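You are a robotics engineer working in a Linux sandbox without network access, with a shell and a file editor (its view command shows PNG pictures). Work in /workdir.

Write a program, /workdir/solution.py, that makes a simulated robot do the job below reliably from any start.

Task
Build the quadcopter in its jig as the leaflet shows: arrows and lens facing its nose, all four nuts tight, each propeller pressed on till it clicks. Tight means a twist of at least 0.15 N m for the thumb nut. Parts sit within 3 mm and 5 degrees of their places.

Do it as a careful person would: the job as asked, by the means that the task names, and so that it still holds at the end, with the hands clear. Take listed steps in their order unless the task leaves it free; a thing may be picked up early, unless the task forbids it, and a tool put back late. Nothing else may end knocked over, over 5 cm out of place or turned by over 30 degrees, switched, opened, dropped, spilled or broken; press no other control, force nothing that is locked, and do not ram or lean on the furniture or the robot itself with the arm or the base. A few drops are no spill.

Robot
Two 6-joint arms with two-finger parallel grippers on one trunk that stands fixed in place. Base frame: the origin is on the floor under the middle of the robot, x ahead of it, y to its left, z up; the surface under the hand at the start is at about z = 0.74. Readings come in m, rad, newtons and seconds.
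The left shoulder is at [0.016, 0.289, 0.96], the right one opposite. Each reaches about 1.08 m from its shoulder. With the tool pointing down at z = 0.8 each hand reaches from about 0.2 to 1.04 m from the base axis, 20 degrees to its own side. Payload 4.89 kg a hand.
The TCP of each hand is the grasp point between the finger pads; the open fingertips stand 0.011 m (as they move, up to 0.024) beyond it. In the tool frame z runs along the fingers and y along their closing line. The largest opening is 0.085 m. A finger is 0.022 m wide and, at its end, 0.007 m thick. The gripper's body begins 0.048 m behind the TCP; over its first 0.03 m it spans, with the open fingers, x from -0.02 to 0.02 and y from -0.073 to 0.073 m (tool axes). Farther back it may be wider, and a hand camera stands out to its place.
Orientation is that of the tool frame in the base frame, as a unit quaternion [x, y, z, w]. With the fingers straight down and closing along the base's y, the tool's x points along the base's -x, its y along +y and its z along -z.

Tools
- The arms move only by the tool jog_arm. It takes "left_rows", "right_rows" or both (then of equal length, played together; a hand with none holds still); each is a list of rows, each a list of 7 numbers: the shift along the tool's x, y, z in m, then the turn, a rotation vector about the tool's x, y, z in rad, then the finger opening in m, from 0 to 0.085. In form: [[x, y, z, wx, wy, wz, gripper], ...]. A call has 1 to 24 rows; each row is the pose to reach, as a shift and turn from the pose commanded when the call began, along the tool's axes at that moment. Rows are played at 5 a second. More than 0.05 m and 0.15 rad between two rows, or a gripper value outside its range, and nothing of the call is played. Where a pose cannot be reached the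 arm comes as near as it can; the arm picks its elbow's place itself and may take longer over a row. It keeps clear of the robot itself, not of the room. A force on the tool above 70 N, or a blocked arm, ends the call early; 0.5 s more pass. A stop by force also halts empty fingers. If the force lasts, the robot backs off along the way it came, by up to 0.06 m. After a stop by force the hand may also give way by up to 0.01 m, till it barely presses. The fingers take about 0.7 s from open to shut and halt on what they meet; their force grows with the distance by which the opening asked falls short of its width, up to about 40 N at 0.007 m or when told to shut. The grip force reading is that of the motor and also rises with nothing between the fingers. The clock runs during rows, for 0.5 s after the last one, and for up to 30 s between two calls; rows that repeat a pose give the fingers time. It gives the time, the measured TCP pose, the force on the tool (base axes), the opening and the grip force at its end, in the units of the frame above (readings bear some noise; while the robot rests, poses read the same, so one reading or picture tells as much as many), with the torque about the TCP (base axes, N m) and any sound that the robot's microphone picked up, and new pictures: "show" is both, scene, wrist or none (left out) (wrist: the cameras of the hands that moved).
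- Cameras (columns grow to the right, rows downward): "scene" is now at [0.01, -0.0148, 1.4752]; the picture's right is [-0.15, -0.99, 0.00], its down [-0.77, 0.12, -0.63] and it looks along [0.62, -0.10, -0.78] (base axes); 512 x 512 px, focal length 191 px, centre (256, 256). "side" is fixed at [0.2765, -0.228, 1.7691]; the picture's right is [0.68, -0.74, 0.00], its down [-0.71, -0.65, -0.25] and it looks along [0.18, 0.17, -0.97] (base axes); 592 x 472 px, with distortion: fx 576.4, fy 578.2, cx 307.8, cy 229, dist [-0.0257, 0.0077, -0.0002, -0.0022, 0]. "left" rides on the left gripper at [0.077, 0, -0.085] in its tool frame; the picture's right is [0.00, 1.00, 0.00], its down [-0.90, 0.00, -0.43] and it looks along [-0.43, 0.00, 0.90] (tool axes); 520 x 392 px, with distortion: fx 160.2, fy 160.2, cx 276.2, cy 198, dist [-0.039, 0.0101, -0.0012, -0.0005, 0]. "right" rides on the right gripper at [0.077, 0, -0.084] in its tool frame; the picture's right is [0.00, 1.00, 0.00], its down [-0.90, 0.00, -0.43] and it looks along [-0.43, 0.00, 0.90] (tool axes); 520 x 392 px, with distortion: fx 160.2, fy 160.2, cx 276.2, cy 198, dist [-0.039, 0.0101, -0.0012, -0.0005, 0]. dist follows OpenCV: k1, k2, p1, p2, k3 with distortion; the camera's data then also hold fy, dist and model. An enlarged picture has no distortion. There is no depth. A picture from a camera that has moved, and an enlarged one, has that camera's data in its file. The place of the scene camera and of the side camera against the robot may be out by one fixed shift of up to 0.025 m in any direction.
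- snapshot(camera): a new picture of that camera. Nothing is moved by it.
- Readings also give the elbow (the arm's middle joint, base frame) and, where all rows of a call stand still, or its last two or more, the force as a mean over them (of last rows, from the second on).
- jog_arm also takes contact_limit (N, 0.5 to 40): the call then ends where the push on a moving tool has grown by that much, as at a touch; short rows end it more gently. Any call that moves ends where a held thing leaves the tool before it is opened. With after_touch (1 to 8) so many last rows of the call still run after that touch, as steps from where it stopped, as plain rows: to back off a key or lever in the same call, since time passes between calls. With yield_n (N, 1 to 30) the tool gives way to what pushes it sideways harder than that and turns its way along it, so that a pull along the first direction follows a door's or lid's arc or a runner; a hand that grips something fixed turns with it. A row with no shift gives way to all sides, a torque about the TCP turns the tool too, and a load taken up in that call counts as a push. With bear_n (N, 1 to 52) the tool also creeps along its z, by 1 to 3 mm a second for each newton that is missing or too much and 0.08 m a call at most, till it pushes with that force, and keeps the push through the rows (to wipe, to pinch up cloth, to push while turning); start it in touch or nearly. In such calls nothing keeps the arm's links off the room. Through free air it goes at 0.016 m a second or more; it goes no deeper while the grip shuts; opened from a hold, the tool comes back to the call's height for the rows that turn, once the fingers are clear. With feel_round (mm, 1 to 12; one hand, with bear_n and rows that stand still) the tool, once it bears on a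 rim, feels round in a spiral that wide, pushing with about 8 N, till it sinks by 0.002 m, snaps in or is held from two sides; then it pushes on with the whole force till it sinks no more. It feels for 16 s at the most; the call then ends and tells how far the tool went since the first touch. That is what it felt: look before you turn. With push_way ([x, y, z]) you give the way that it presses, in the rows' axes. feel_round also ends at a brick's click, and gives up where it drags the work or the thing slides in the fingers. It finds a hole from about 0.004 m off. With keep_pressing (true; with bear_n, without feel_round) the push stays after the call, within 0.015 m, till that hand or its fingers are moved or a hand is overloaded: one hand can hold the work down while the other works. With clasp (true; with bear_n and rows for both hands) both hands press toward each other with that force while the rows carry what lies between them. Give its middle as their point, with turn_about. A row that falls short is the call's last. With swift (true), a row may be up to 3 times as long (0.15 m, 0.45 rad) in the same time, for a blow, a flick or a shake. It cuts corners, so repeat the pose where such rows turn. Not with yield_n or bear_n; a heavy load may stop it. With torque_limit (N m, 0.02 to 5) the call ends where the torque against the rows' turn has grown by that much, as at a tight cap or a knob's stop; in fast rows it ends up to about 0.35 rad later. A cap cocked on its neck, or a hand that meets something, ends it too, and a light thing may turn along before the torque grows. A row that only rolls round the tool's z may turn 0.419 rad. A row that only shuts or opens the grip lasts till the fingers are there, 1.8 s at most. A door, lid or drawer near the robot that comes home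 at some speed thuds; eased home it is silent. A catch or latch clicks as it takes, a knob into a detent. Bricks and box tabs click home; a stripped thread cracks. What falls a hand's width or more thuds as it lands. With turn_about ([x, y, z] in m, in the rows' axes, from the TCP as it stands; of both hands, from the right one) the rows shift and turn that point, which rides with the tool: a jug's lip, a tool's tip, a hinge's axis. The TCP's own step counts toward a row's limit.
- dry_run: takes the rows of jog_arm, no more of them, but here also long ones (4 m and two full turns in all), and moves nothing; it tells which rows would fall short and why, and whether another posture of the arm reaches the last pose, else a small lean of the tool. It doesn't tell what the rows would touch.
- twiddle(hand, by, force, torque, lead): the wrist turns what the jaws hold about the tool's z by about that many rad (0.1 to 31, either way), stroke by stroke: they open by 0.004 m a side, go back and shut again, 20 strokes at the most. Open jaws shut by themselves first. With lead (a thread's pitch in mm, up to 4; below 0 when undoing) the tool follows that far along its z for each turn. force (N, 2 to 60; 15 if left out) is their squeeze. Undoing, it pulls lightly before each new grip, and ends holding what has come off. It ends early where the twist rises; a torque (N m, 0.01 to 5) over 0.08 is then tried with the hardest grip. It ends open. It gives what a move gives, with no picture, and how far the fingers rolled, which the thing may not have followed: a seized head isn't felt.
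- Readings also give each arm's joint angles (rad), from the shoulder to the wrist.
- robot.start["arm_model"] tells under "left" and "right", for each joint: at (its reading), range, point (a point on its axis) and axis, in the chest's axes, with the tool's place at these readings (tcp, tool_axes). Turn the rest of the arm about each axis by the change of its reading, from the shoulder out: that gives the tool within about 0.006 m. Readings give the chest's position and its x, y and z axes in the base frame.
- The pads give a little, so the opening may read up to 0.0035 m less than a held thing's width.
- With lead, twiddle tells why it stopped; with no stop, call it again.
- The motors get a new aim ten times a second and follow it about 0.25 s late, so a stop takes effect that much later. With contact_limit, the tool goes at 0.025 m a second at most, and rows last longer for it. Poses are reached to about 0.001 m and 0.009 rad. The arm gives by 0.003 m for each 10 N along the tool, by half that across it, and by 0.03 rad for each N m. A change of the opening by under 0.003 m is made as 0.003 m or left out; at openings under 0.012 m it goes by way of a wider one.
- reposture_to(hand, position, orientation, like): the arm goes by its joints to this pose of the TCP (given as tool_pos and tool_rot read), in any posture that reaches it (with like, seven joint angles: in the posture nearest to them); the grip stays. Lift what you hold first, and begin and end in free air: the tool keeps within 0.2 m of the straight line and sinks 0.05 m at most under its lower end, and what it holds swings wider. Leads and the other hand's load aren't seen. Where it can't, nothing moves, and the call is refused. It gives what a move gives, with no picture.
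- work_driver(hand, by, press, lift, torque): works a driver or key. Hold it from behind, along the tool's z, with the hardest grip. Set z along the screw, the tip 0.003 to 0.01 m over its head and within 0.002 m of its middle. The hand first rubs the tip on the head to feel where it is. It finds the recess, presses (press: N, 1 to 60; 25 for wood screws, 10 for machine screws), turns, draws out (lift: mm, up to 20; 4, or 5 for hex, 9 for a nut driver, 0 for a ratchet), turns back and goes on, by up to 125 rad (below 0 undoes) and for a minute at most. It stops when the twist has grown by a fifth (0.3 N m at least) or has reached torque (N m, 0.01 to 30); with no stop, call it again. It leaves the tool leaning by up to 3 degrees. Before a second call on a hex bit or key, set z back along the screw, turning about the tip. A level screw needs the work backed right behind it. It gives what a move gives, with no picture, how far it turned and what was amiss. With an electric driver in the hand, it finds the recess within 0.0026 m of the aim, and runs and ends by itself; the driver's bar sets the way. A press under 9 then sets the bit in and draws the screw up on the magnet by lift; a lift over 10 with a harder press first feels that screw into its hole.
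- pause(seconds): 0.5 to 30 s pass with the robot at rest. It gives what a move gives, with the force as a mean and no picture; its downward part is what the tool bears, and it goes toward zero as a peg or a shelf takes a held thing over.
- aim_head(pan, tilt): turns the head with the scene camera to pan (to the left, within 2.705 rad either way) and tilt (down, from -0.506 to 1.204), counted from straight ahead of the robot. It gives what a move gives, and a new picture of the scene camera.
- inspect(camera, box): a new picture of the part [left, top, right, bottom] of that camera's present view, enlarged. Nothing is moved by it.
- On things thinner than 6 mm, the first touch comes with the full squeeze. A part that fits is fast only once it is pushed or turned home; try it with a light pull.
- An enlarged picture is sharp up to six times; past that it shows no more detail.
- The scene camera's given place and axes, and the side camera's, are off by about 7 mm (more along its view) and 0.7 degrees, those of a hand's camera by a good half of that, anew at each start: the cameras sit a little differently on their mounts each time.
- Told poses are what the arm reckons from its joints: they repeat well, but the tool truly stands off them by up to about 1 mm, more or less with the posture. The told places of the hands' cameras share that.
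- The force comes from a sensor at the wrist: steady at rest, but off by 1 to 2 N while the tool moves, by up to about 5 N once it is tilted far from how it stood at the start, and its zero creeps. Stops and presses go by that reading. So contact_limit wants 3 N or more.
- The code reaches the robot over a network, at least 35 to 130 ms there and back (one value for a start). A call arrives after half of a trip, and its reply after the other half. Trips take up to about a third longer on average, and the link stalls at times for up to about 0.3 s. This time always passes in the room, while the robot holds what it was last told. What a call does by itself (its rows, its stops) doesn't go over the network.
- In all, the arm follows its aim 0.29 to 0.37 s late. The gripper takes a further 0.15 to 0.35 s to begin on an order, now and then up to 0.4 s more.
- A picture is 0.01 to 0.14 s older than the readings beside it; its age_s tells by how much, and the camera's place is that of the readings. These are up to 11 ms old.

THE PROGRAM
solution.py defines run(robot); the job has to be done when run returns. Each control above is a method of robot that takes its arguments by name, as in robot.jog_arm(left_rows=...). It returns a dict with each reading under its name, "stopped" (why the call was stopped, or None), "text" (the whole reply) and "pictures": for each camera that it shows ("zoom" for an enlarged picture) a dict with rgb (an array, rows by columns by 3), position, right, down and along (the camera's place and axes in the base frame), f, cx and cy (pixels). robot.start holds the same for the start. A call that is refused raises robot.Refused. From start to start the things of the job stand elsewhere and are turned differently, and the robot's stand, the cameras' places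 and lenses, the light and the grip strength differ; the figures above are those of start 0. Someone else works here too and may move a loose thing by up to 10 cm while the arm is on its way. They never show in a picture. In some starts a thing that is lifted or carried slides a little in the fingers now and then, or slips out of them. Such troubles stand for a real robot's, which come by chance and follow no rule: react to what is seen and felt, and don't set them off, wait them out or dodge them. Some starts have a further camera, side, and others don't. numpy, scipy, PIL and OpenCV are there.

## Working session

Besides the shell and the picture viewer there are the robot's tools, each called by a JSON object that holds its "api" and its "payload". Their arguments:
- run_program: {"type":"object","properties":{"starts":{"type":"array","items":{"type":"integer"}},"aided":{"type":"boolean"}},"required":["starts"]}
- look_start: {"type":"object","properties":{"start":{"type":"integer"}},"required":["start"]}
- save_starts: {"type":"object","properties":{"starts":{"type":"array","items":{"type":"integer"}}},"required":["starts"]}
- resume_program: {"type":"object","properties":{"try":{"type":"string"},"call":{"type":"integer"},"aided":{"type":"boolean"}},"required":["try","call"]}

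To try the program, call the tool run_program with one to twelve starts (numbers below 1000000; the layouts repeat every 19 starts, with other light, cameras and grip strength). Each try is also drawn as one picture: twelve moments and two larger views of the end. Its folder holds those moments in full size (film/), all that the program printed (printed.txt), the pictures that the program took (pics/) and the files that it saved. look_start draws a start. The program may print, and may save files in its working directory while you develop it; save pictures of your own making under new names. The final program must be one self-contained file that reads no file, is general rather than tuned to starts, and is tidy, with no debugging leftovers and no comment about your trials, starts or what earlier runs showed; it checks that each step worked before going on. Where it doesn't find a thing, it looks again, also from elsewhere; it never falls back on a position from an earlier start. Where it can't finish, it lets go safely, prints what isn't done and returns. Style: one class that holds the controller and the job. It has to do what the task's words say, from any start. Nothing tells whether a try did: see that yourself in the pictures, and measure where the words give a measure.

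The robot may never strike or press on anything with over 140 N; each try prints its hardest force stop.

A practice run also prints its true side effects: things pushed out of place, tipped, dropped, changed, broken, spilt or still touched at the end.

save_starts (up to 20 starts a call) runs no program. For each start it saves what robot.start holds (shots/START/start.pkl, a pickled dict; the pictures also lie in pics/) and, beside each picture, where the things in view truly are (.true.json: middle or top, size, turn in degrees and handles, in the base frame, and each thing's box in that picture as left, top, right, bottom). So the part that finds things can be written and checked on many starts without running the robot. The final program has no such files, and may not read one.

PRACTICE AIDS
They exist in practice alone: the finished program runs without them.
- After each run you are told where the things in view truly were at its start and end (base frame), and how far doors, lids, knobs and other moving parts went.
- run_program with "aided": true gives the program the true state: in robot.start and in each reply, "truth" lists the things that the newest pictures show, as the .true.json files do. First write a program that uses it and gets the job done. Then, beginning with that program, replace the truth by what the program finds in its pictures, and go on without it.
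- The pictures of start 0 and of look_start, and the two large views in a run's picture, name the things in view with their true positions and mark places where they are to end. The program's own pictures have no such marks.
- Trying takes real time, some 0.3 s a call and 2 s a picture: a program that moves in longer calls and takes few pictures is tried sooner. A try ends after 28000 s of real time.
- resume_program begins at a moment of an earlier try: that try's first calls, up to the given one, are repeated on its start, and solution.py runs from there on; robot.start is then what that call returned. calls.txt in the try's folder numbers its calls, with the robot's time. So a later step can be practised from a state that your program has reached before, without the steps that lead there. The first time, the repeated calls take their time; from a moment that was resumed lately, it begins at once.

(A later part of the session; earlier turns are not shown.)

View /workdir/view/m.png

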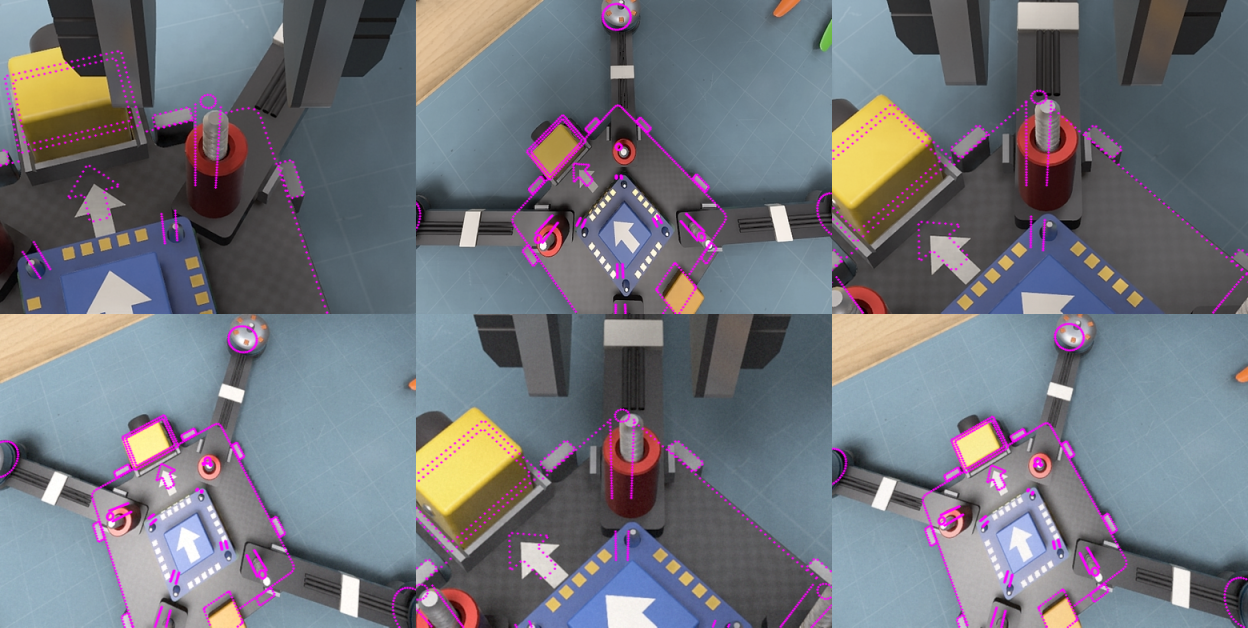

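```bash
cd /workdir && ls && wc src/*.py
```

```text
build.sh
dev
old
pics
runs
shots
solution.py
src
start0
view
  321  1695 13592 src/a_geom.py
  270  1621 13851 src/b_vision.py
  282  1915 14540 src/c_kit.py
  342  2302 18918 src/d_bench.py
  710  3757 35575 src/e_job.py
 1925 11290 96476 total
```

```bash
cd /workdir && sed -n 1,420p src/e_job.py
```

```text
# ---------------------------------------------------------------- the robot and its job

TABLE_LEVEL = 0.74      # roughly; the hand cameras measure it
CRUISE = 0.125          # height of the TCP over the mat between places
STANDOFF = 0.045        # from where a grasp is approached
HOVER = 50              # mm over the frame at which a held part is measured
WIDE_OPEN = 0.085
NUT_PITCH, NUT_TORQUE = 0.8, 0.24


class Setback(Exception):
    """A step did not work, but may on another try."""


def find_mat(view):
    """The middle of the blue mat in a picture of the whole bench."""
    cell = 5 * MM
    x, y = np.mgrid[0.1:1.0:cell, -0.75:0.75:cell]
    ground = np.dstack([x, y, np.full(x.shape, TABLE_LEVEL + MAT_THICKNESS)])
    tint = sample(chroma(view.rgb), view.pixels(ground))
    blue = np.clip(tint[..., 1] - tint[..., 0], -0.4, 0.2)
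    inner, outer = (cv2.blur(blue, tuple(np.round((MAT_SIZE[::-1] + rim) / cell).astype(int).tolist())) for rim in (0, 0.08))
    return ground.reshape(-1, 3)[np.argmax(2 * inner - outer)]


class QuadcopterBuilder:
    """Drives the two arms, one at a time, through the steps of the leaflet."""

    def __init__(self, robot):
        self.robot, self.readings = robot, dict(robot.start)
        self.hands = []
        for name, side in (("right", -1), ("left", 1)):
            lens, tool = View(robot.start["pictures"][name]), self.pose_of(name)
            shoulder = np.array(robot.start["arm_model"][name]["point"][0])
            self.hands.append(Hand(name, side, shoulder, lens, tool.inv() @ lens.told, tool, WIDE_OPEN))
        self.hand = self.hands[0]
        self.seats, self.loose, self.racks = leaflet_steps(), [], []
        self.bench = self.obstacles = None
        self.surveys = self.clicks = 0

    # ------------------------------------------------------------ controls

    def call(self, control, **arguments):
        reply = getattr(self.robot, control)(**arguments)
        self.readings.update(reply)
        self.clicks += any(sound in str(reply.get("heard")) for sound in ("snap", "click"))
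        return reply

    def pose_of(self, name):
        return Pose(self.readings[f"{name}_tool_pos"], Rotation.from_quat(self.readings[f"{name}_tool_rot"]).as_matrix())

    @property
    def tool(self):
        return self.pose_of(self.hand.name)

    @property
    def width(self):
        return self.readings[f"{self.hand.name}_gripper_width"]

    def rows(self, poses):
        """These poses as the argument of jog_arm or dry_run."""
        back, rows, twist = self.hand.aim.inv(), [], np.zeros(3)
        for local in (back @ pose for pose in poses):
            ways = rotvec(local.R) * np.ones((2, 1))
            ways[1] -= 2 * np.pi * unit(ways[1])
            twist = ways[np.argmin(np.linalg.norm(ways - twist, axis=1))]
            rows.append(np.r_[local.p, twist, self.hand.opening].tolist())
        return rows

    def anchor(self):
        """Where the robot chose the commanded pose itself, takes it from the readings."""
        step = self.tool.step_to(self.hand.aim)
        self.hand.aim = self.tool.nudged(np.where(np.abs(step) < [0.9 * MM] * 3 + [0.009] * 3, step, 0))

    def play(self, poses, **options):
        """Leads the hand through poses that lie one row apart. Tells whether a touch ended the move."""
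        hand = self.hand
        while poses:
            rows = self.rows(poses[:24])
            too_far = np.linalg.norm(np.diff(np.array(rows)[:, 3:6], axis=0), axis=1) > 0.149
            count = 1 + int(np.argmax(np.r_[too_far, True]))
            reply = self.call("jog_arm", **{f"{hand.name}_rows": rows[:count]}, **options)
            stopped, short = reply["stopped"], "out of reach" in reply["text"]
            at_rest = count > 1 and poses[count - 1] is poses[count - 2]
            hand.aim, poses = poses[count - 1], poses[count:]
            astray = np.abs(self.tool.step_to(hand.aim)) > np.repeat([0.004, 0.03] if at_rest else [0.012, 0.06], 3)
            if stopped or short or astray.any() or "bear_n" in options:
                self.anchor()
            if hand.load and (self.width < (hand.load.plan.grip.width - 5) * MM or "left the" in (stopped or "")):
                part = self.unload()
                part.pose, part.colour, part.support = self.obstacles.dropped(part.kind.model, part.pose), 0.0, 0.0
                raise Setback(f"the {part.kind.name} slipped out of the fingers")
            if short or (stopped and not options):
                raise Setback(stopped or "the arm fell short")
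            if stopped:
                return True
        return False

    def move(self, goal, step=0.045, hold=0, **options):
        return self.play((self.hand.line(self.hand.aim, goal, step) or [goal]) + [goal] * hold, **options)

    def shift(self, way, step=0.045, hold=0, **options):
        return self.move(self.hand.aim.shifted(way), step, hold, **options)

    def set_fingers(self, opening):
        self.hand.opening = float(np.clip(opening, 0, WIDE_OPEN))
        self.move(self.hand.aim, hold=1)

    def settle(self, goal):
        """Comes as near to a pose as the arm can, whose aims go in whole millimetres."""
        self.move(goal, hold=1)
        for _ in range(3):
            miss = self.tool.step_to(goal)
            miss[np.abs(miss) < [0.58 * MM] * 3 + [0.0055] * 3] = 0
            if not miss.any():
                break
            self.move(self.hand.aim.nudged(np.r_[np.round(miss[:3] / MM) * MM, miss[3:]]))
        self.anchor()

    @property
    def cruise_level(self):
        return (self.bench.mat_level if self.bench else TABLE_LEVEL + MAT_THICKNESS) + CRUISE

    def route(self, start, goal):
        """Poses that lead over the things on the bench, and round the leaflet where it is in the way."""
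        step = start.step_to(goal)
        if np.linalg.norm(step[:2]) < 0.01 and np.linalg.norm(step[3:]) < 0.15:
            return self.hand.line(start, goal) or [goal]
        routes, body = [], hull(WIDE_OPEN)
        if load := self.hand.load:
            body = np.concatenate([body, load.held(load.part.kind.model.corners).astype(np.float32)])
        for rise, retreat in ((0, 0), (0.05, 0), (0.05, 0.08), (0.14, 0.15)):
            first, last = (pose.shifted(Z * max(0, self.cruise_level + rise - pose.p[2])) for pose in (start, goal))
            stops = [first, first.shifted(-X * retreat), last.shifted(-X * retreat), last]
            across = [pose for a, b in itertools.pairwise(stops) for pose in self.hand.line(a, b)]
            nearness = self.obstacles.cost(across[:-1], body).max(initial=0) if self.obstacles else 0
            routes.append((nearness + 0.3 * len(routes), self.hand.line(start, first) + across + self.hand.line(last, goal)))
            if nearness == 0:
                break
        return min(routes, key=lambda route: route[0])[1]

    def travel(self, goal, hold=1):
        self.play(self.route(self.hand.aim, goal) + [goal] * hold)

    def in_reach(self, goals):
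        """Whether the arm can travel to one, two, three or four poses in turn."""
        legs = [self.route(a, b) for a, b in itertools.pairwise([self.hand.aim] + goals)]
        path = [pose for leg in legs for pose in leg[::-(len(leg) * len(legs) // 24 + 1)][::-1]]
        try:
            return "fall short" not in self.call("dry_run", **{f"{self.hand.name}_rows": self.rows(path)})["text"]
        except self.robot.Refused:
            return False

    def rise(self):
        """Straight up to the height for travelling. A part that holds the hand back is left where it is."""
        while (way := self.cruise_level - self.hand.aim.p[2]) > MM and self.shift(Z * way, 0.01, contact_limit=15):
            if not self.hand.load:
                raise Setback("the hand is caught")
            self.let_go()

    def park(self):
        self.travel(pointing_down([0.42, 0.55 * self.hand.side, 1.02]), hold=0)

    def use(self, hand):
        if hand is not self.hand:
            self.park()
            self.hand = hand

    # ------------------------------------------------------------ looking

    def things(self, without=None):
        """Model and pose of everything known to be on the mat or round it."""
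        frame = self.hand.frame
        return ([(FRAME.model, frame)] + [(seat.kind.model, frame @ seat.pose) for seat in self.seats if seat.pose]
                + [(part.kind.model, part.pose) for part in self.loose if part is not without])

    def planner(self, without=None):
        self.obstacles = Obstacles(self.bench, self.things(without))
        return Planner(self.obstacles, self.hand)

    def look(self, point, half):
        """An enlarged picture of what lies within half of a point."""
        hand, lens = self.hand, self.hand.lens
        lens.camera = self.tool @ hand.eye @ hand.mount
        size = lens.size * np.clip(2 * half * lens.scale(point) / lens.size[1], 1 / 6, 1)
        corner = np.clip(lens.pixels(point) - size / 2, 0, lens.size - size)
        box = np.round(np.r_[corner, corner + size]).astype(int).tolist()
        view = View(self.call("inspect", camera=hand.name, box=box)["pictures"]["zoom"], hand.mount, hand.cast)
        fingers = hand_model(round(self.width / MM))
        view.blockers = [(fingers, self.tool)]
        view.behind_hand = view.silhouette(fingers.solids, self.tool, MM)
        return view

    def look_at(self, part):
        """A close picture of a part, in which all other known things are set aside."""
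        view = self.look(part.middle, max(0.025, part.kind.model.radius + 0.008))
        own = view.silhouette(part.kind.model.bodies, part.pose)
        colours = view.colours[own]
        for model, pose in self.things(without=part):
            view.explain(model, pose)
        view.colours[own] = colours
        for other in self.loose:
            if view.scale(other.middle) > view.scale(part.middle) and np.linalg.norm(other.middle - part.middle) < 0.08:
                view.block(other.kind.model, other.pose)
        return view

    def stand_to_see(self, point, distance, lean, heading):
        """Brings the camera over a point, from as near to that side as the things about allow."""
        options = [(self.hand.viewpoint(point, distance + rise, max(lean, least), heading + yaw), abs(wrap(yaw)) + 20 * rise + least)
                   for yaw in around(12) for rise in (0, 0.05) for least in (0, 0.4)]
        costs = self.planner().cost([pose for pose, _ in options], WIDE_OPEN) + [cost for _, cost in options]
        for k in np.argsort(costs)[:12]:
            if self.in_reach([options[k][0]]):
                return self.travel(options[k][0])
        raise Setback("there is no place to look from")

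    def find_frame(self, guess):
        """Looks for the frame in its jig from ever higher up. Returns its pose and the picture."""
        for distance in (0.3, 0.38, 0.46):
            self.travel(self.hand.viewpoint(guess, distance, 0, 0))
            view = self.look(guess, 0.4 * distance)
            view.cast = self.hand.cast = np.median(chroma(view.rgb).reshape(-1, 2), 0) - MAT_CHROMA
            level = TABLE_LEVEL + MAT_THICKNESS
            found = [locate(FRAME, [view], place, 0, [level]) for place, area in view.blobs(FRAME.colours, level + MAT_BELOW_FRAME)
                     if 0.4 < area / FRAME.area < 2]
            best = max(found, key=lambda part: part.colour, default=None)
            if best and best.colour > 0.5:
                return best.pose, view
        raise Setback("the frame was not found")

    def calibrate(self, guess):
        """Measures the frame and how this hand's camera sits: by four pictures, and a touch for the height."""
        hand = self.hand
        hand.opening, hand.mount = 0.06, Pose()
        frame, wide = self.find_frame(guess)
        views, middle = [wide], frame(Z * 0.01)
        for heading, distance, lean in ((-1.5, 0.18, 0.35), (1.5, 0.2, 0.3), (0, 0.19, 0.1)):
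            self.travel(hand.viewpoint(middle, distance, lean, heading))
            views.append(self.look(middle, 0.066))
        mount, frame, support = fit_mount(FRAME.model, frame, views)
        if support < 0.25:
            raise Setback("the camera could not be calibrated")
        hand.opening = 0.0
        self.travel(pointing_down(frame(Z * 0.09), frame.yaw), hold=2)
        for depth, step in ((0.09, 0.005), (0.008, MM)):
            if not self.shift(-Z * depth, step, contact_limit=4):
                raise Setback("the frame was not felt")
            error = self.tool.p[2] - reach(0) * MM - frame.p[2]
            self.shift(Z * 0.003, hold=1)
        self.shift(Z * 0.06, 0.02)
        if abs(error) > 0.02:
            raise Setback("something lies on the frame")
        hand.mount, hand.frame = mount.shifted(-error * hand.eye.R[2]), frame.shifted(error * Z)

    def set_up(self):
        for self.hand in self.hands:
            self.park()
        guess = find_mat(View(self.call("aim_head", pan=0.0, tilt=0.95)["pictures"]["scene"]))
        for hand in self.hands:
            self.use(hand)
            self.retry(lambda: self.calibrate(guess), 3)
            self.bench = self.bench or Bench(hand.frame)
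            guess = hand.frame.p
            self.sweep()
        self.racks = [(part.kind.model, part.pose) for part in self.loose if part.kind in RACKED]

    def sweep(self):
        """Searches this hand's half of the bench, from other places each time."""
        hand = self.hand
        hand.opening = WIDE_OPEN
        dx, dy, heading = [(0, 0, 0), (-0.04, 0.06, 0.6), (0.03, -0.05, -0.6)][self.surveys % 3]
        for x, y in ((-0.08, 0.1), (0.12, 0.1), (0.12, 0.3), (-0.08, 0.3)):
            point = np.r_[hand.frame.p[:2] + [x + dx, (y + dy) * hand.side], self.bench.mat_level]
            self.travel(hand.viewpoint(point, 0.3, 0.17, heading))
            view = self.look(point, 0.16)
            if not self.surveys:
                self.bench.record(view)
                self.bench.outline_leaflet()
            self.spot(view)

    def survey(self):
        self.surveys += 1
        for hand in sorted(self.hands, key=lambda hand: hand is not self.hand):
            self.use(hand)
            self.sweep()

    def look_round(self, point):
        point = np.r_[point[:2], self.bench.mat_level]
        self.hand.opening = WIDE_OPEN
        self.stand_to_see(point, 0.28, 0.1, 0)
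        self.spot(self.look(point, 0.15))

    def spot(self, view, keep=None):
        """Brings the loose parts up to date by a picture just taken from above, and maps all else as obstacles."""
        self.loose = [part for part in self.loose if part is keep or not view.shows(part.middle, part.kind.model.radius / 2)
                      or colour_fit(part.kind.model, part.pose, [view]) > 0.1]
        for model, pose in self.things():
            view.explain(model, pose)
        wanted = list(dict.fromkeys(seat.kind for seat in self.seats if not seat.pose))
        for colour in dict.fromkeys(kind.colours[0] for kind in wanted):
            family, tried = [kind for kind in wanted if kind.colours[0] == colour], []
            while patch := next(self.patches(view, family, tried), None):
                tried.append(patch[0])
                if part := self.identify(*patch):
                    self.loose.append(part)
                    view.explain(part.kind.model, part.pose)
        self.bench.record(view)

    def patches(self, view, family, tried):
        """Patches of colour near the mat that may be parts: their places, and the kinds that fit their size."""
        bench = self.bench
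        for place, area in view.blobs([colour for kind in family for colour in kind.colours], bench.mat_level + 0.008):
            kinds = [kind for kind in family if 0.3 < area / kind.area < 3]
            if (kinds and view.shows(place, 0.012) and np.all(np.abs(place - self.hand.frame.p)[:2] < MAT_SIZE / 2 + 0.18)
                    and not bench.leaflet[tuple(bench.cells(place))]
                    and all(np.linalg.norm(place - other) > 0.004 for other in tried)):
                yield place, kinds

    def identify(self, place, kinds):
        """The new part that a closer picture shows at that place, if any."""
        view = self.look(place, max(0.04, *(kind.model.radius + 0.01 for kind in kinds)))
        for model, pose in self.things():
            view.explain(model, pose)
        part = max((locate(kind, [view], place, *self.floors(kind, place)) for kind in kinds),
                   key=lambda part: part.support + colour_fit(part.kind.model, part.pose, [view], cap=1))
        round_it = view.colours[view.ring(part.kind.model.bodies, part.pose, 3 * MM, 12 * MM) & ~view.behind_hand]
        on_bench = np.isin(round_it, (MAT, WOOD, BLACK, KNOWN)).sum() > 0.55 * len(round_it)
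        return part if part.likely and on_bench and not any(part.overlaps(other) for other in self.loose) else None

    def floors(self, kind, place):
        """The height of the ground there, and the heights at which a part of that kind may rest."""
        floors, frame = self.bench.levels(place, min(kind.model.radius, 0.025)), self.hand.frame
        if kind in RACKED:
            floors.append(self.bench.mat_level + RACK_HEIGHT)
        if np.abs(place - frame.p)[:2].max() < 0.06:
            floors += list(frame.p[2] + np.array([3, 18, 34]) * MM)
        return floors[0], floors

    # ------------------------------------------------------------ taking a part

    def free_sites(self, part):
        reserved = self.racks + [(seat.kind.model, self.hand.frame @ seat.pose_at(seat.height))
                                 for seat in self.seats if not seat.carrier]
        return self.obstacles.free_sites(part.kind.model.radius, part.middle, reserved)

    def plans(self, part, seat):
        """Ways to bring a part to its seat, or else to a better place on the bench, best first."""
        planner = self.planner(without=part)
        direct = sorted(planner.to_seat(part, self.hand.frame @ seat.pose_at(seat.height)))[:16] if seat else []
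        yield from (plan for plan in direct if plan.cost < 9)
        yield from sorted([plan for plan in direct if plan.cost >= 9] + planner.to_bench(part, self.free_sites(part)))

    def plan(self, part, seat):
        """The best of them that the arm can follow."""
        for plan in self.plans(part, seat):
            pick, place = plan.pick, plan.target @ plan.grasp
            approaches = [end.backed(distance) for end in (pick, place) for distance in (STANDOFF / 2, STANDOFF)]
            if (self.obstacles.cost(approaches, hull(plan.opening)).max() < 100
                    and self.in_reach([pick.backed(STANDOFF), pick, place, place.backed(STANDOFF)])):
                return plan
        return None

    def relocate(self, part, views):
        kind = part.kind
        lowest, (ground, any_floor) = part.pose(kind.model.corners)[:, 2].min(), self.floors(kind, part.middle)
        for floors in ([max(lowest, ground)] + [None] * (len(views) > 1), any_floor):
            found = locate(kind, views, part.middle, ground, floors, [part.pose])
            if found.likely and colour_fit(kind.model, found.pose, views[-1:]) > 0.35:
                part.pose, part.colour, part.support, part.lead = found.pose, found.colour, found.support, found.lead
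                self.loose = [other for other in self.loose if other is part or not part.overlaps(other)]
                return
        self.loose.remove(part)
        raise Setback(f"the {kind.name} is no longer where it was")

    def measure(self, part, seat):
        """Looks at a loose part from above, from the side if it leaves a doubt, and from the start of the grasp."""
        hand, kind = self.hand, part.kind
        plan = next(self.plans(part, seat), None)
        heading = hand.heading(plan.pick) if plan and plan.fits else 0.0
        hand.opening = 0.06
        self.stand_to_see(part.middle, 0.2, 0, heading)
        views = [self.look_at(part)]
        self.relocate(part, views)
        self.spot(self.look(part.middle, 0.09), keep=part)
        plan = self.plan(part, seat)
        doubtful = kind is CAMERA or part.pose.R[2, 2] < 0.98 or not plan
        for side in (0, 1.2):
            if doubtful or part.lead < 0.1:
                self.stand_to_see(part.middle, 0.19, 0.55, side + (part.pose.yaw + np.pi if kind is CAMERA else heading + 1))
                views.append(self.look_at(part))
                self.relocate(part, views)
                plan, doubtful = self.plan(part, seat), False
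        if plan:
            self.travel(plan.pick.backed(STANDOFF))
            views.append(self.look_at(part))
            self.relocate(part, views)

    def approach(self, pick, opening):
        """Brings the open fingers down round a part."""
        self.hand.opening = opening
        self.travel(pick.backed(STANDOFF), hold=3)
        if self.move(pick.backed(3 * MM), 0.005, contact_limit=6):
            self.move(pick.backed(STANDOFF), 0.01)
            raise Setback("the fingers met something beside the part")
        self.settle(pick.backed(3 * MM))
        self.move(self.hand.aim.backed(-3 * MM), MM, contact_limit=5)

    def grip(self, part, plan):
        hand = self.hand
        self.approach(plan.pick, plan.opening)
        self.set_fingers((plan.grip.width - 8) * MM)
        self.loose.remove(part)
        hand.load = Load(part, plan, Pose(self.tool.inv()(plan.pick.p) * [1, 0, 1]) @ plan.grasp.inv())
        if not (-3.6 < self.width / MM - plan.grip.width < 1.6 and self.measure_load(lifted=False)):
            self.let_go()
            raise Setback(f"the {part.kind.name} was not gripped squarely")

    def measure_load(self, lifted=True):
        """Finds from a picture how the part lies in the fingers. Tells whether the picture bears that out.
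```

```bash
cd /workdir && sed -n 420,720p src/e_job.py
```

```text
        Just gripped, its height is known and its place is sought. Once lifted, it can only slide down or tip.
        """
        load, tool = self.hand.load, self.tool
        model, expected = load.part.kind.model, tool @ load.held
        view = self.look_at(Part(load.part.kind, expected))
        across, pivot = tool.R[:, 1], tool(Z * 0.018)
        down = unit(across * across[2] - Z)
        axes = np.stack([np.cross(across, down), across, down], 1)
        if lifted:
            room = [0.15 * MM, 0.4 * MM, 2 * MM]
            twists = [(0, 0), (-0.1, 0), (0.1, 0)] + [(0, -0.08), (0, 0.08)] * (load.part.kind in PROPELLERS)
            guesses = [(drop * MM, pitch, spin, 0.1 if pitch else 0.015) for drop in (0, 3, 6) for pitch, spin in twists]
        else:
            room = [1.5 * MM, MM, 0.05 * MM]
            guesses = [(0, 0, 0, 0.01 if np.abs(expected.R[2]).max() > 0.999 else 0.05)]
        fits = []
        for drop, pitch, spin, play in guesses:
            start = expected.turned(pitch * across + spin * down, pivot).shifted(drop * down)
            pose, support = fit_edges(model, start, [view], (1.5, 1, 0.6, 0.4, 0.3),
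                                      leeway(room, [0.002, play, 0.02], axes, pivot + drop * down - start.p))
            fits.append((support - 0.05 * bool(pitch) - 5 * drop, pose))
        pose = max(fits, key=lambda fit: fit[0])[1]
        load.held = tool.inv() @ pose
        load.slide += lifted * abs((pose(model.centre) - expected(model.centre)) @ down)
        return colour_fit(model, pose, [view]) > 0.3

    def unload(self):
        """Counts the held part as loose again, where it now is."""
        load, self.hand.load = self.hand.load, None
        load.part.pose = self.tool @ load.held
        self.loose.append(load.part)
        return load.part

    def let_go(self):
        opening = max(self.hand.load.plan.opening, self.width + 0.005)
        self.unload()
        self.set_fingers(opening)
        self.move(self.hand.aim.backed(STANDOFF), 0.012, hold=1)

    def set_down(self, target):
        """Stands the held part on the bench."""
        load = self.hand.load
        place = target @ load.held.inv()
        self.travel(place.shifted(Z * 0.03))
        self.move(place.shifted(Z * 0.012), 0.005, contact_limit=5)
        self.shift(-Z * 0.015, 1.5 * MM, contact_limit=4)
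        self.let_go()

    def put_aside(self):
        """Sets the held part down on a free place, either way up that the hand has held it."""
        load, planner = self.hand.load, self.planner()
        part, grasp, sites = load.part, load.held.inv(), self.free_sites(load.part)
        options = [planner.set_down(part.kind, grasp, load.plan.opening, pose.R[2], drop, some, self.hand.heading(self.hand.aim))
                   for pose in (load.plan.target, part.pose) for some in (sites[::2], sites[1::2]) for drop in (0, 0.006, 0.012)]
        for cost, target in sorted(options, key=lambda option: option[0]):
            if target and self.in_reach([target @ grasp]):
                return self.set_down(target)
        raise Setback(f"there is no room for the {part.kind.name}")

    # ------------------------------------------------------------ fitting a part

    def load_height(self):
        """How far over the frame the held part is, in mm."""
        return (self.hand.frame.inv() @ self.tool @ self.hand.load.held).p[2] / MM

    def lower(self, seat):
        """Lowers the held part till it bears, slowly where it may meet something. Returns its height."""
        height = top = self.load_height()
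        poses = []
        while height > seat.rest - 2:
            height -= 1.5 if min(abs(height - seat.entry - 1), abs(height - seat.rest)) < 5 else 4
            poses.append(self.hand.aim.shifted(Z * (height - top) * MM))
        self.play(poses, contact_limit=7)
        return self.load_height()

    def insert(self, seat):
        """Brings the held part down onto its posts, pins, shaft or cradle."""
        load = self.hand.load

        def hover():
            return Pose(self.hand.frame(seat.pose_at(HOVER).p), load.plan.target.R) @ load.held.inv()

        if seat.carrier:
            self.travel(hover() @ Pose([-0.008, 0.026, -0.008]))
            self.measure_shaft(seat)
            self.move(hover().backed(0.008))
        self.travel(hover())
        for spiral in (2, 3, 4):
            if not self.measure_load() or load.slide > (1.5 * MM if seat.entry - seat.rest < 10 else 8 * MM):
                raise Setback(f"the {seat.name} has shifted in the fingers")
            self.settle(hover())
            if self.lower(seat) > seat.rest + 2:
                self.play([self.hand.aim] * 2, bear_n=9, feel_round=spiral)
                self.lower(seat)
            if self.load_height() < max(seat.rest + 2, (seat.rest + seat.entry) / 2):
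                return
            self.shift(Z * (HOVER - self.load_height()) * MM, 0.006, hold=1)
        raise Setback(f"the {seat.name} does not go in")

    def measure_shaft(self, seat):
        """Moves a propeller's seat to where a picture shows its motor."""
        frame, motor = self.hand.frame, np.array([MOTOR, 0, 20]) * MM
        view = self.look((frame @ seat.carrier.pose)(motor), 0.03)
        view.block(seat.kind.model, self.tool @ self.hand.load.held)
        arm, support = fit_edges(ARM.model, frame @ seat.carrier.pose, [view], (2, 1.5, 1, 0.6, 0.4),
                                 leeway([MM, MM, 0.05 * MM], [0.0005, 0.0005, 0.02]))
        if support > 0.2:
            seat.x, seat.y, _ = (frame.inv() @ arm)(motor) / MM

    def screw_down(self):
        """Turns the held nut till it is tight. Tells whether it came tight."""
        hand = self.hand
        self.unload()
        for _ in range(6):
            stopped = self.call("twiddle", hand=hand.name, by=31, force=20, torque=NUT_TORQUE, lead=NUT_PITCH)["stopped"]
            hand.aim, hand.opening = self.tool, self.width
            if stopped:
                break
        self.move(hand.aim.backed(STANDOFF), 0.012, hold=1)
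        return "torque asked for" in (stopped or "")

    def press_home(self, seat):
        """Pushes on a propeller's hub with the shut fingers. Tells whether it clicked."""
        hand, clicks = self.hand, self.clicks
        over = pointing_down(hand.frame(seat.pose_at(seat.height + 26 + reach(0)).p), hand.heading(hand.aim))
        self.travel(over.backed(0.02))
        self.set_fingers(0)
        self.settle(over)
        if self.shift(-Z * 0.014, 1.5 * MM, contact_limit=5):
            for force in (15, 25, 35):
                self.play([hand.aim] * 6, bear_n=force)
                if self.clicks > clicks:
                    break
        self.move(over.backed(0.03), 0.01, hold=2)
        self.set_fingers(0.04)
        return self.clicks > clicks

    def fasten(self, seat, part):
        """Leaves a part in its seat, screwed or pressed home if it needs that, and checks it by a picture."""
        if seat.kind is NUT:
            seat.fast = self.screw_down()
        elif self.hand.load:
            self.let_go()
        if seat.carrier:
            seat.fast |= self.press_home(seat)
        model, part.pose = part.kind.model, upright(self.hand.frame(seat.pose_at(seat.height).p), part.pose.yaw)
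        views = [self.look_at(part)]
        part.pose, part.support = fit_edges(model, part.pose, views, (2, 1.5, 1, 0.6, 0.4),
                                            leeway([2 * MM, 2 * MM, 0.02 * MM], [0.0005, 0.0005, 0.05]))
        part.colour = colour_fit(model, part.pose, views)
        self.accept(seat, part, 0.6)

    def accept(self, seat, part, share):
        """Counts a part as fitted if it was measured to be home."""
        pose = self.hand.frame.inv() @ part.pose
        if part.likely and seat.holds(pose, share):
            self.loose.remove(part)
            seat.pose = pose
        return seat.pose is not None

    # ------------------------------------------------------------ the job

    def hand_for(self, part):
        y = part.middle[1] + 0.06 * self.hand.side
        near, far = self.hands[::-1] if y > 0 else self.hands
        return far if part.tries % 3 == 2 and abs(y) < 0.2 else near

    def in_the_way(self, seat):
        """The loose parts that lie where this seat's part, or a later one of its kind, is to go."""
        frame = self.hand.frame
        outlines = [cv2.convexHull((frame @ other.pose_at(0))(other.kind.model.corners)[:, :2].astype(np.float32))
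                    for other in self.seats if other.kind is seat.kind and not other.pose]
        return [part for part in self.loose
                if any(z > frame.p[2] + (seat.height - 20) * MM and cv2.pointPolygonTest(outline, (x, y), True) > -0.012
                       for outline in outlines for x, y, z in part.pose(part.kind.model.corners)[::3].tolist())]

    def choose(self, seat):
        """The part to move next for a seat: one that is in its way, or the handiest of its kind."""
        if blockers := self.in_the_way(seat):
            return min(blockers, key=lambda part: (part.kind is seat.kind, part.tries))
        if not any(part.kind is seat.kind for part in self.loose):
            self.survey()
        parts = sorted((part for part in self.loose if part.kind is seat.kind), key=lambda part: -part.colour - part.support)
        if not parts:
            raise Setback(f"no {seat.kind.name} was found")
        needed = sum(other.kind is seat.kind and not other.pose for other in self.seats)
        place = (self.hand.frame @ seat.pose_at(0)).p
        return min(parts[:needed], key=lambda part: part.tries + 0.5 * (self.hand_for(part) is not self.hand)
                   + np.linalg.norm(part.middle - place))

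    def advance(self, seat):
        """Moves one part: into the seat if it can, else to where it helps most."""
        part = self.choose(seat)
        self.use(self.hand_for(part))
        part.tries += 1
        wanted = seat if part.kind is seat.kind else None
        self.measure(part, wanted)
        if wanted and self.accept(seat, part, 1.0):
            return
        plan = self.plan(part, wanted)
        if wanted and seat.carries(self.hand.frame.inv() @ part.pose) and plan and plan.fits:
            if seat.kind is NUT:
                self.grip(part, plan)
            return self.fasten(seat, part)
        if plan:
            self.carry(part, plan, seat)
        else:
            self.make_room(part)

    def carry(self, part, plan, seat=None):
        self.grip(part, plan)
        if self.shift(Z * 0.025, 0.005, contact_limit=15):
            raise Setback(f"the {part.kind.name} is caught")
        if plan.fits:
            seat.fast = False
            self.insert(seat)
            self.fasten(seat, part)
        else:
            self.set_down(plan.target)
            part.tries = 0

    def make_room(self, part):
        """For a part that the fingers cannot get at: moves a neighbour, or turns the part by a pinch."""
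        def distance(other):
            return np.linalg.norm(other.middle - part.middle)

        neighbours = [other for other in self.loose if other is not part and distance(other) < 0.04 + other.kind.model.radius]
        if neighbours and part.tries % 2:
            neighbour = min(neighbours, key=lambda other: distance(other) + 0.03 * other.tries)
            neighbour.tries += 1
            self.measure(neighbour, None)
            if plan := self.plan(neighbour, None):
                return self.carry(neighbour, plan)
        for tool, opening in self.planner(without=part).pinches(part):
            if self.in_reach([tool.backed(STANDOFF), tool]):
                self.approach(tool, opening)
                self.set_fingers(0.008)
                self.set_fingers(opening)
                return self.move(tool.backed(STANDOFF), 0.012)
        raise Setback(f"the {part.kind.name} cannot be reached")

    def recover(self):
        """After a setback: comes clear, empties the hand and looks at what lies about."""
        place = self.tool.p
        self.rise()
        if self.hand.load:
            self.put_aside()
        if self.bench and self.bench.seen.any():
            with contextlib.suppress(Setback):
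                self.look_round(place)

    def retry(self, step, attempts, done=lambda: True):
        """Repeats a step till it has gone through and the work is done."""
        trouble = None
        for _ in range(attempts):
            try:
                if trouble:
                    self.recover()
                trouble = None
                step()
            except Setback as setback:
                trouble = setback
                print(f"Setback: {setback}")
            if not trouble and done():
                return
        raise trouble or Setback("too many tries")

    def finish(self):
        """Leaves both hands empty and clear of the work."""
        for action in (self.rise, lambda: self.hand.load and self.put_aside(), self.park):
            try:
                action()
            except (Setback, self.robot.Refused):
                self.hand.load = None
                self.set_fingers(self.width + 0.008)

    def build(self):
        try:
            self.set_up()
            for seat in self.seats:
                self.retry(lambda: self.advance(seat), 20, lambda: seat.pose)
        except (Setback, self.robot.Refused) as trouble:
            print(f"Stopped: {trouble}")
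        self.finish()
        undone = [seat.name for seat in self.seats if not seat.pose]
        print(f"Not done: {', '.join(undone)}" if undone else "The quadcopter is built.")


def run(robot):
    QuadcopterBuilder(robot).build()
```

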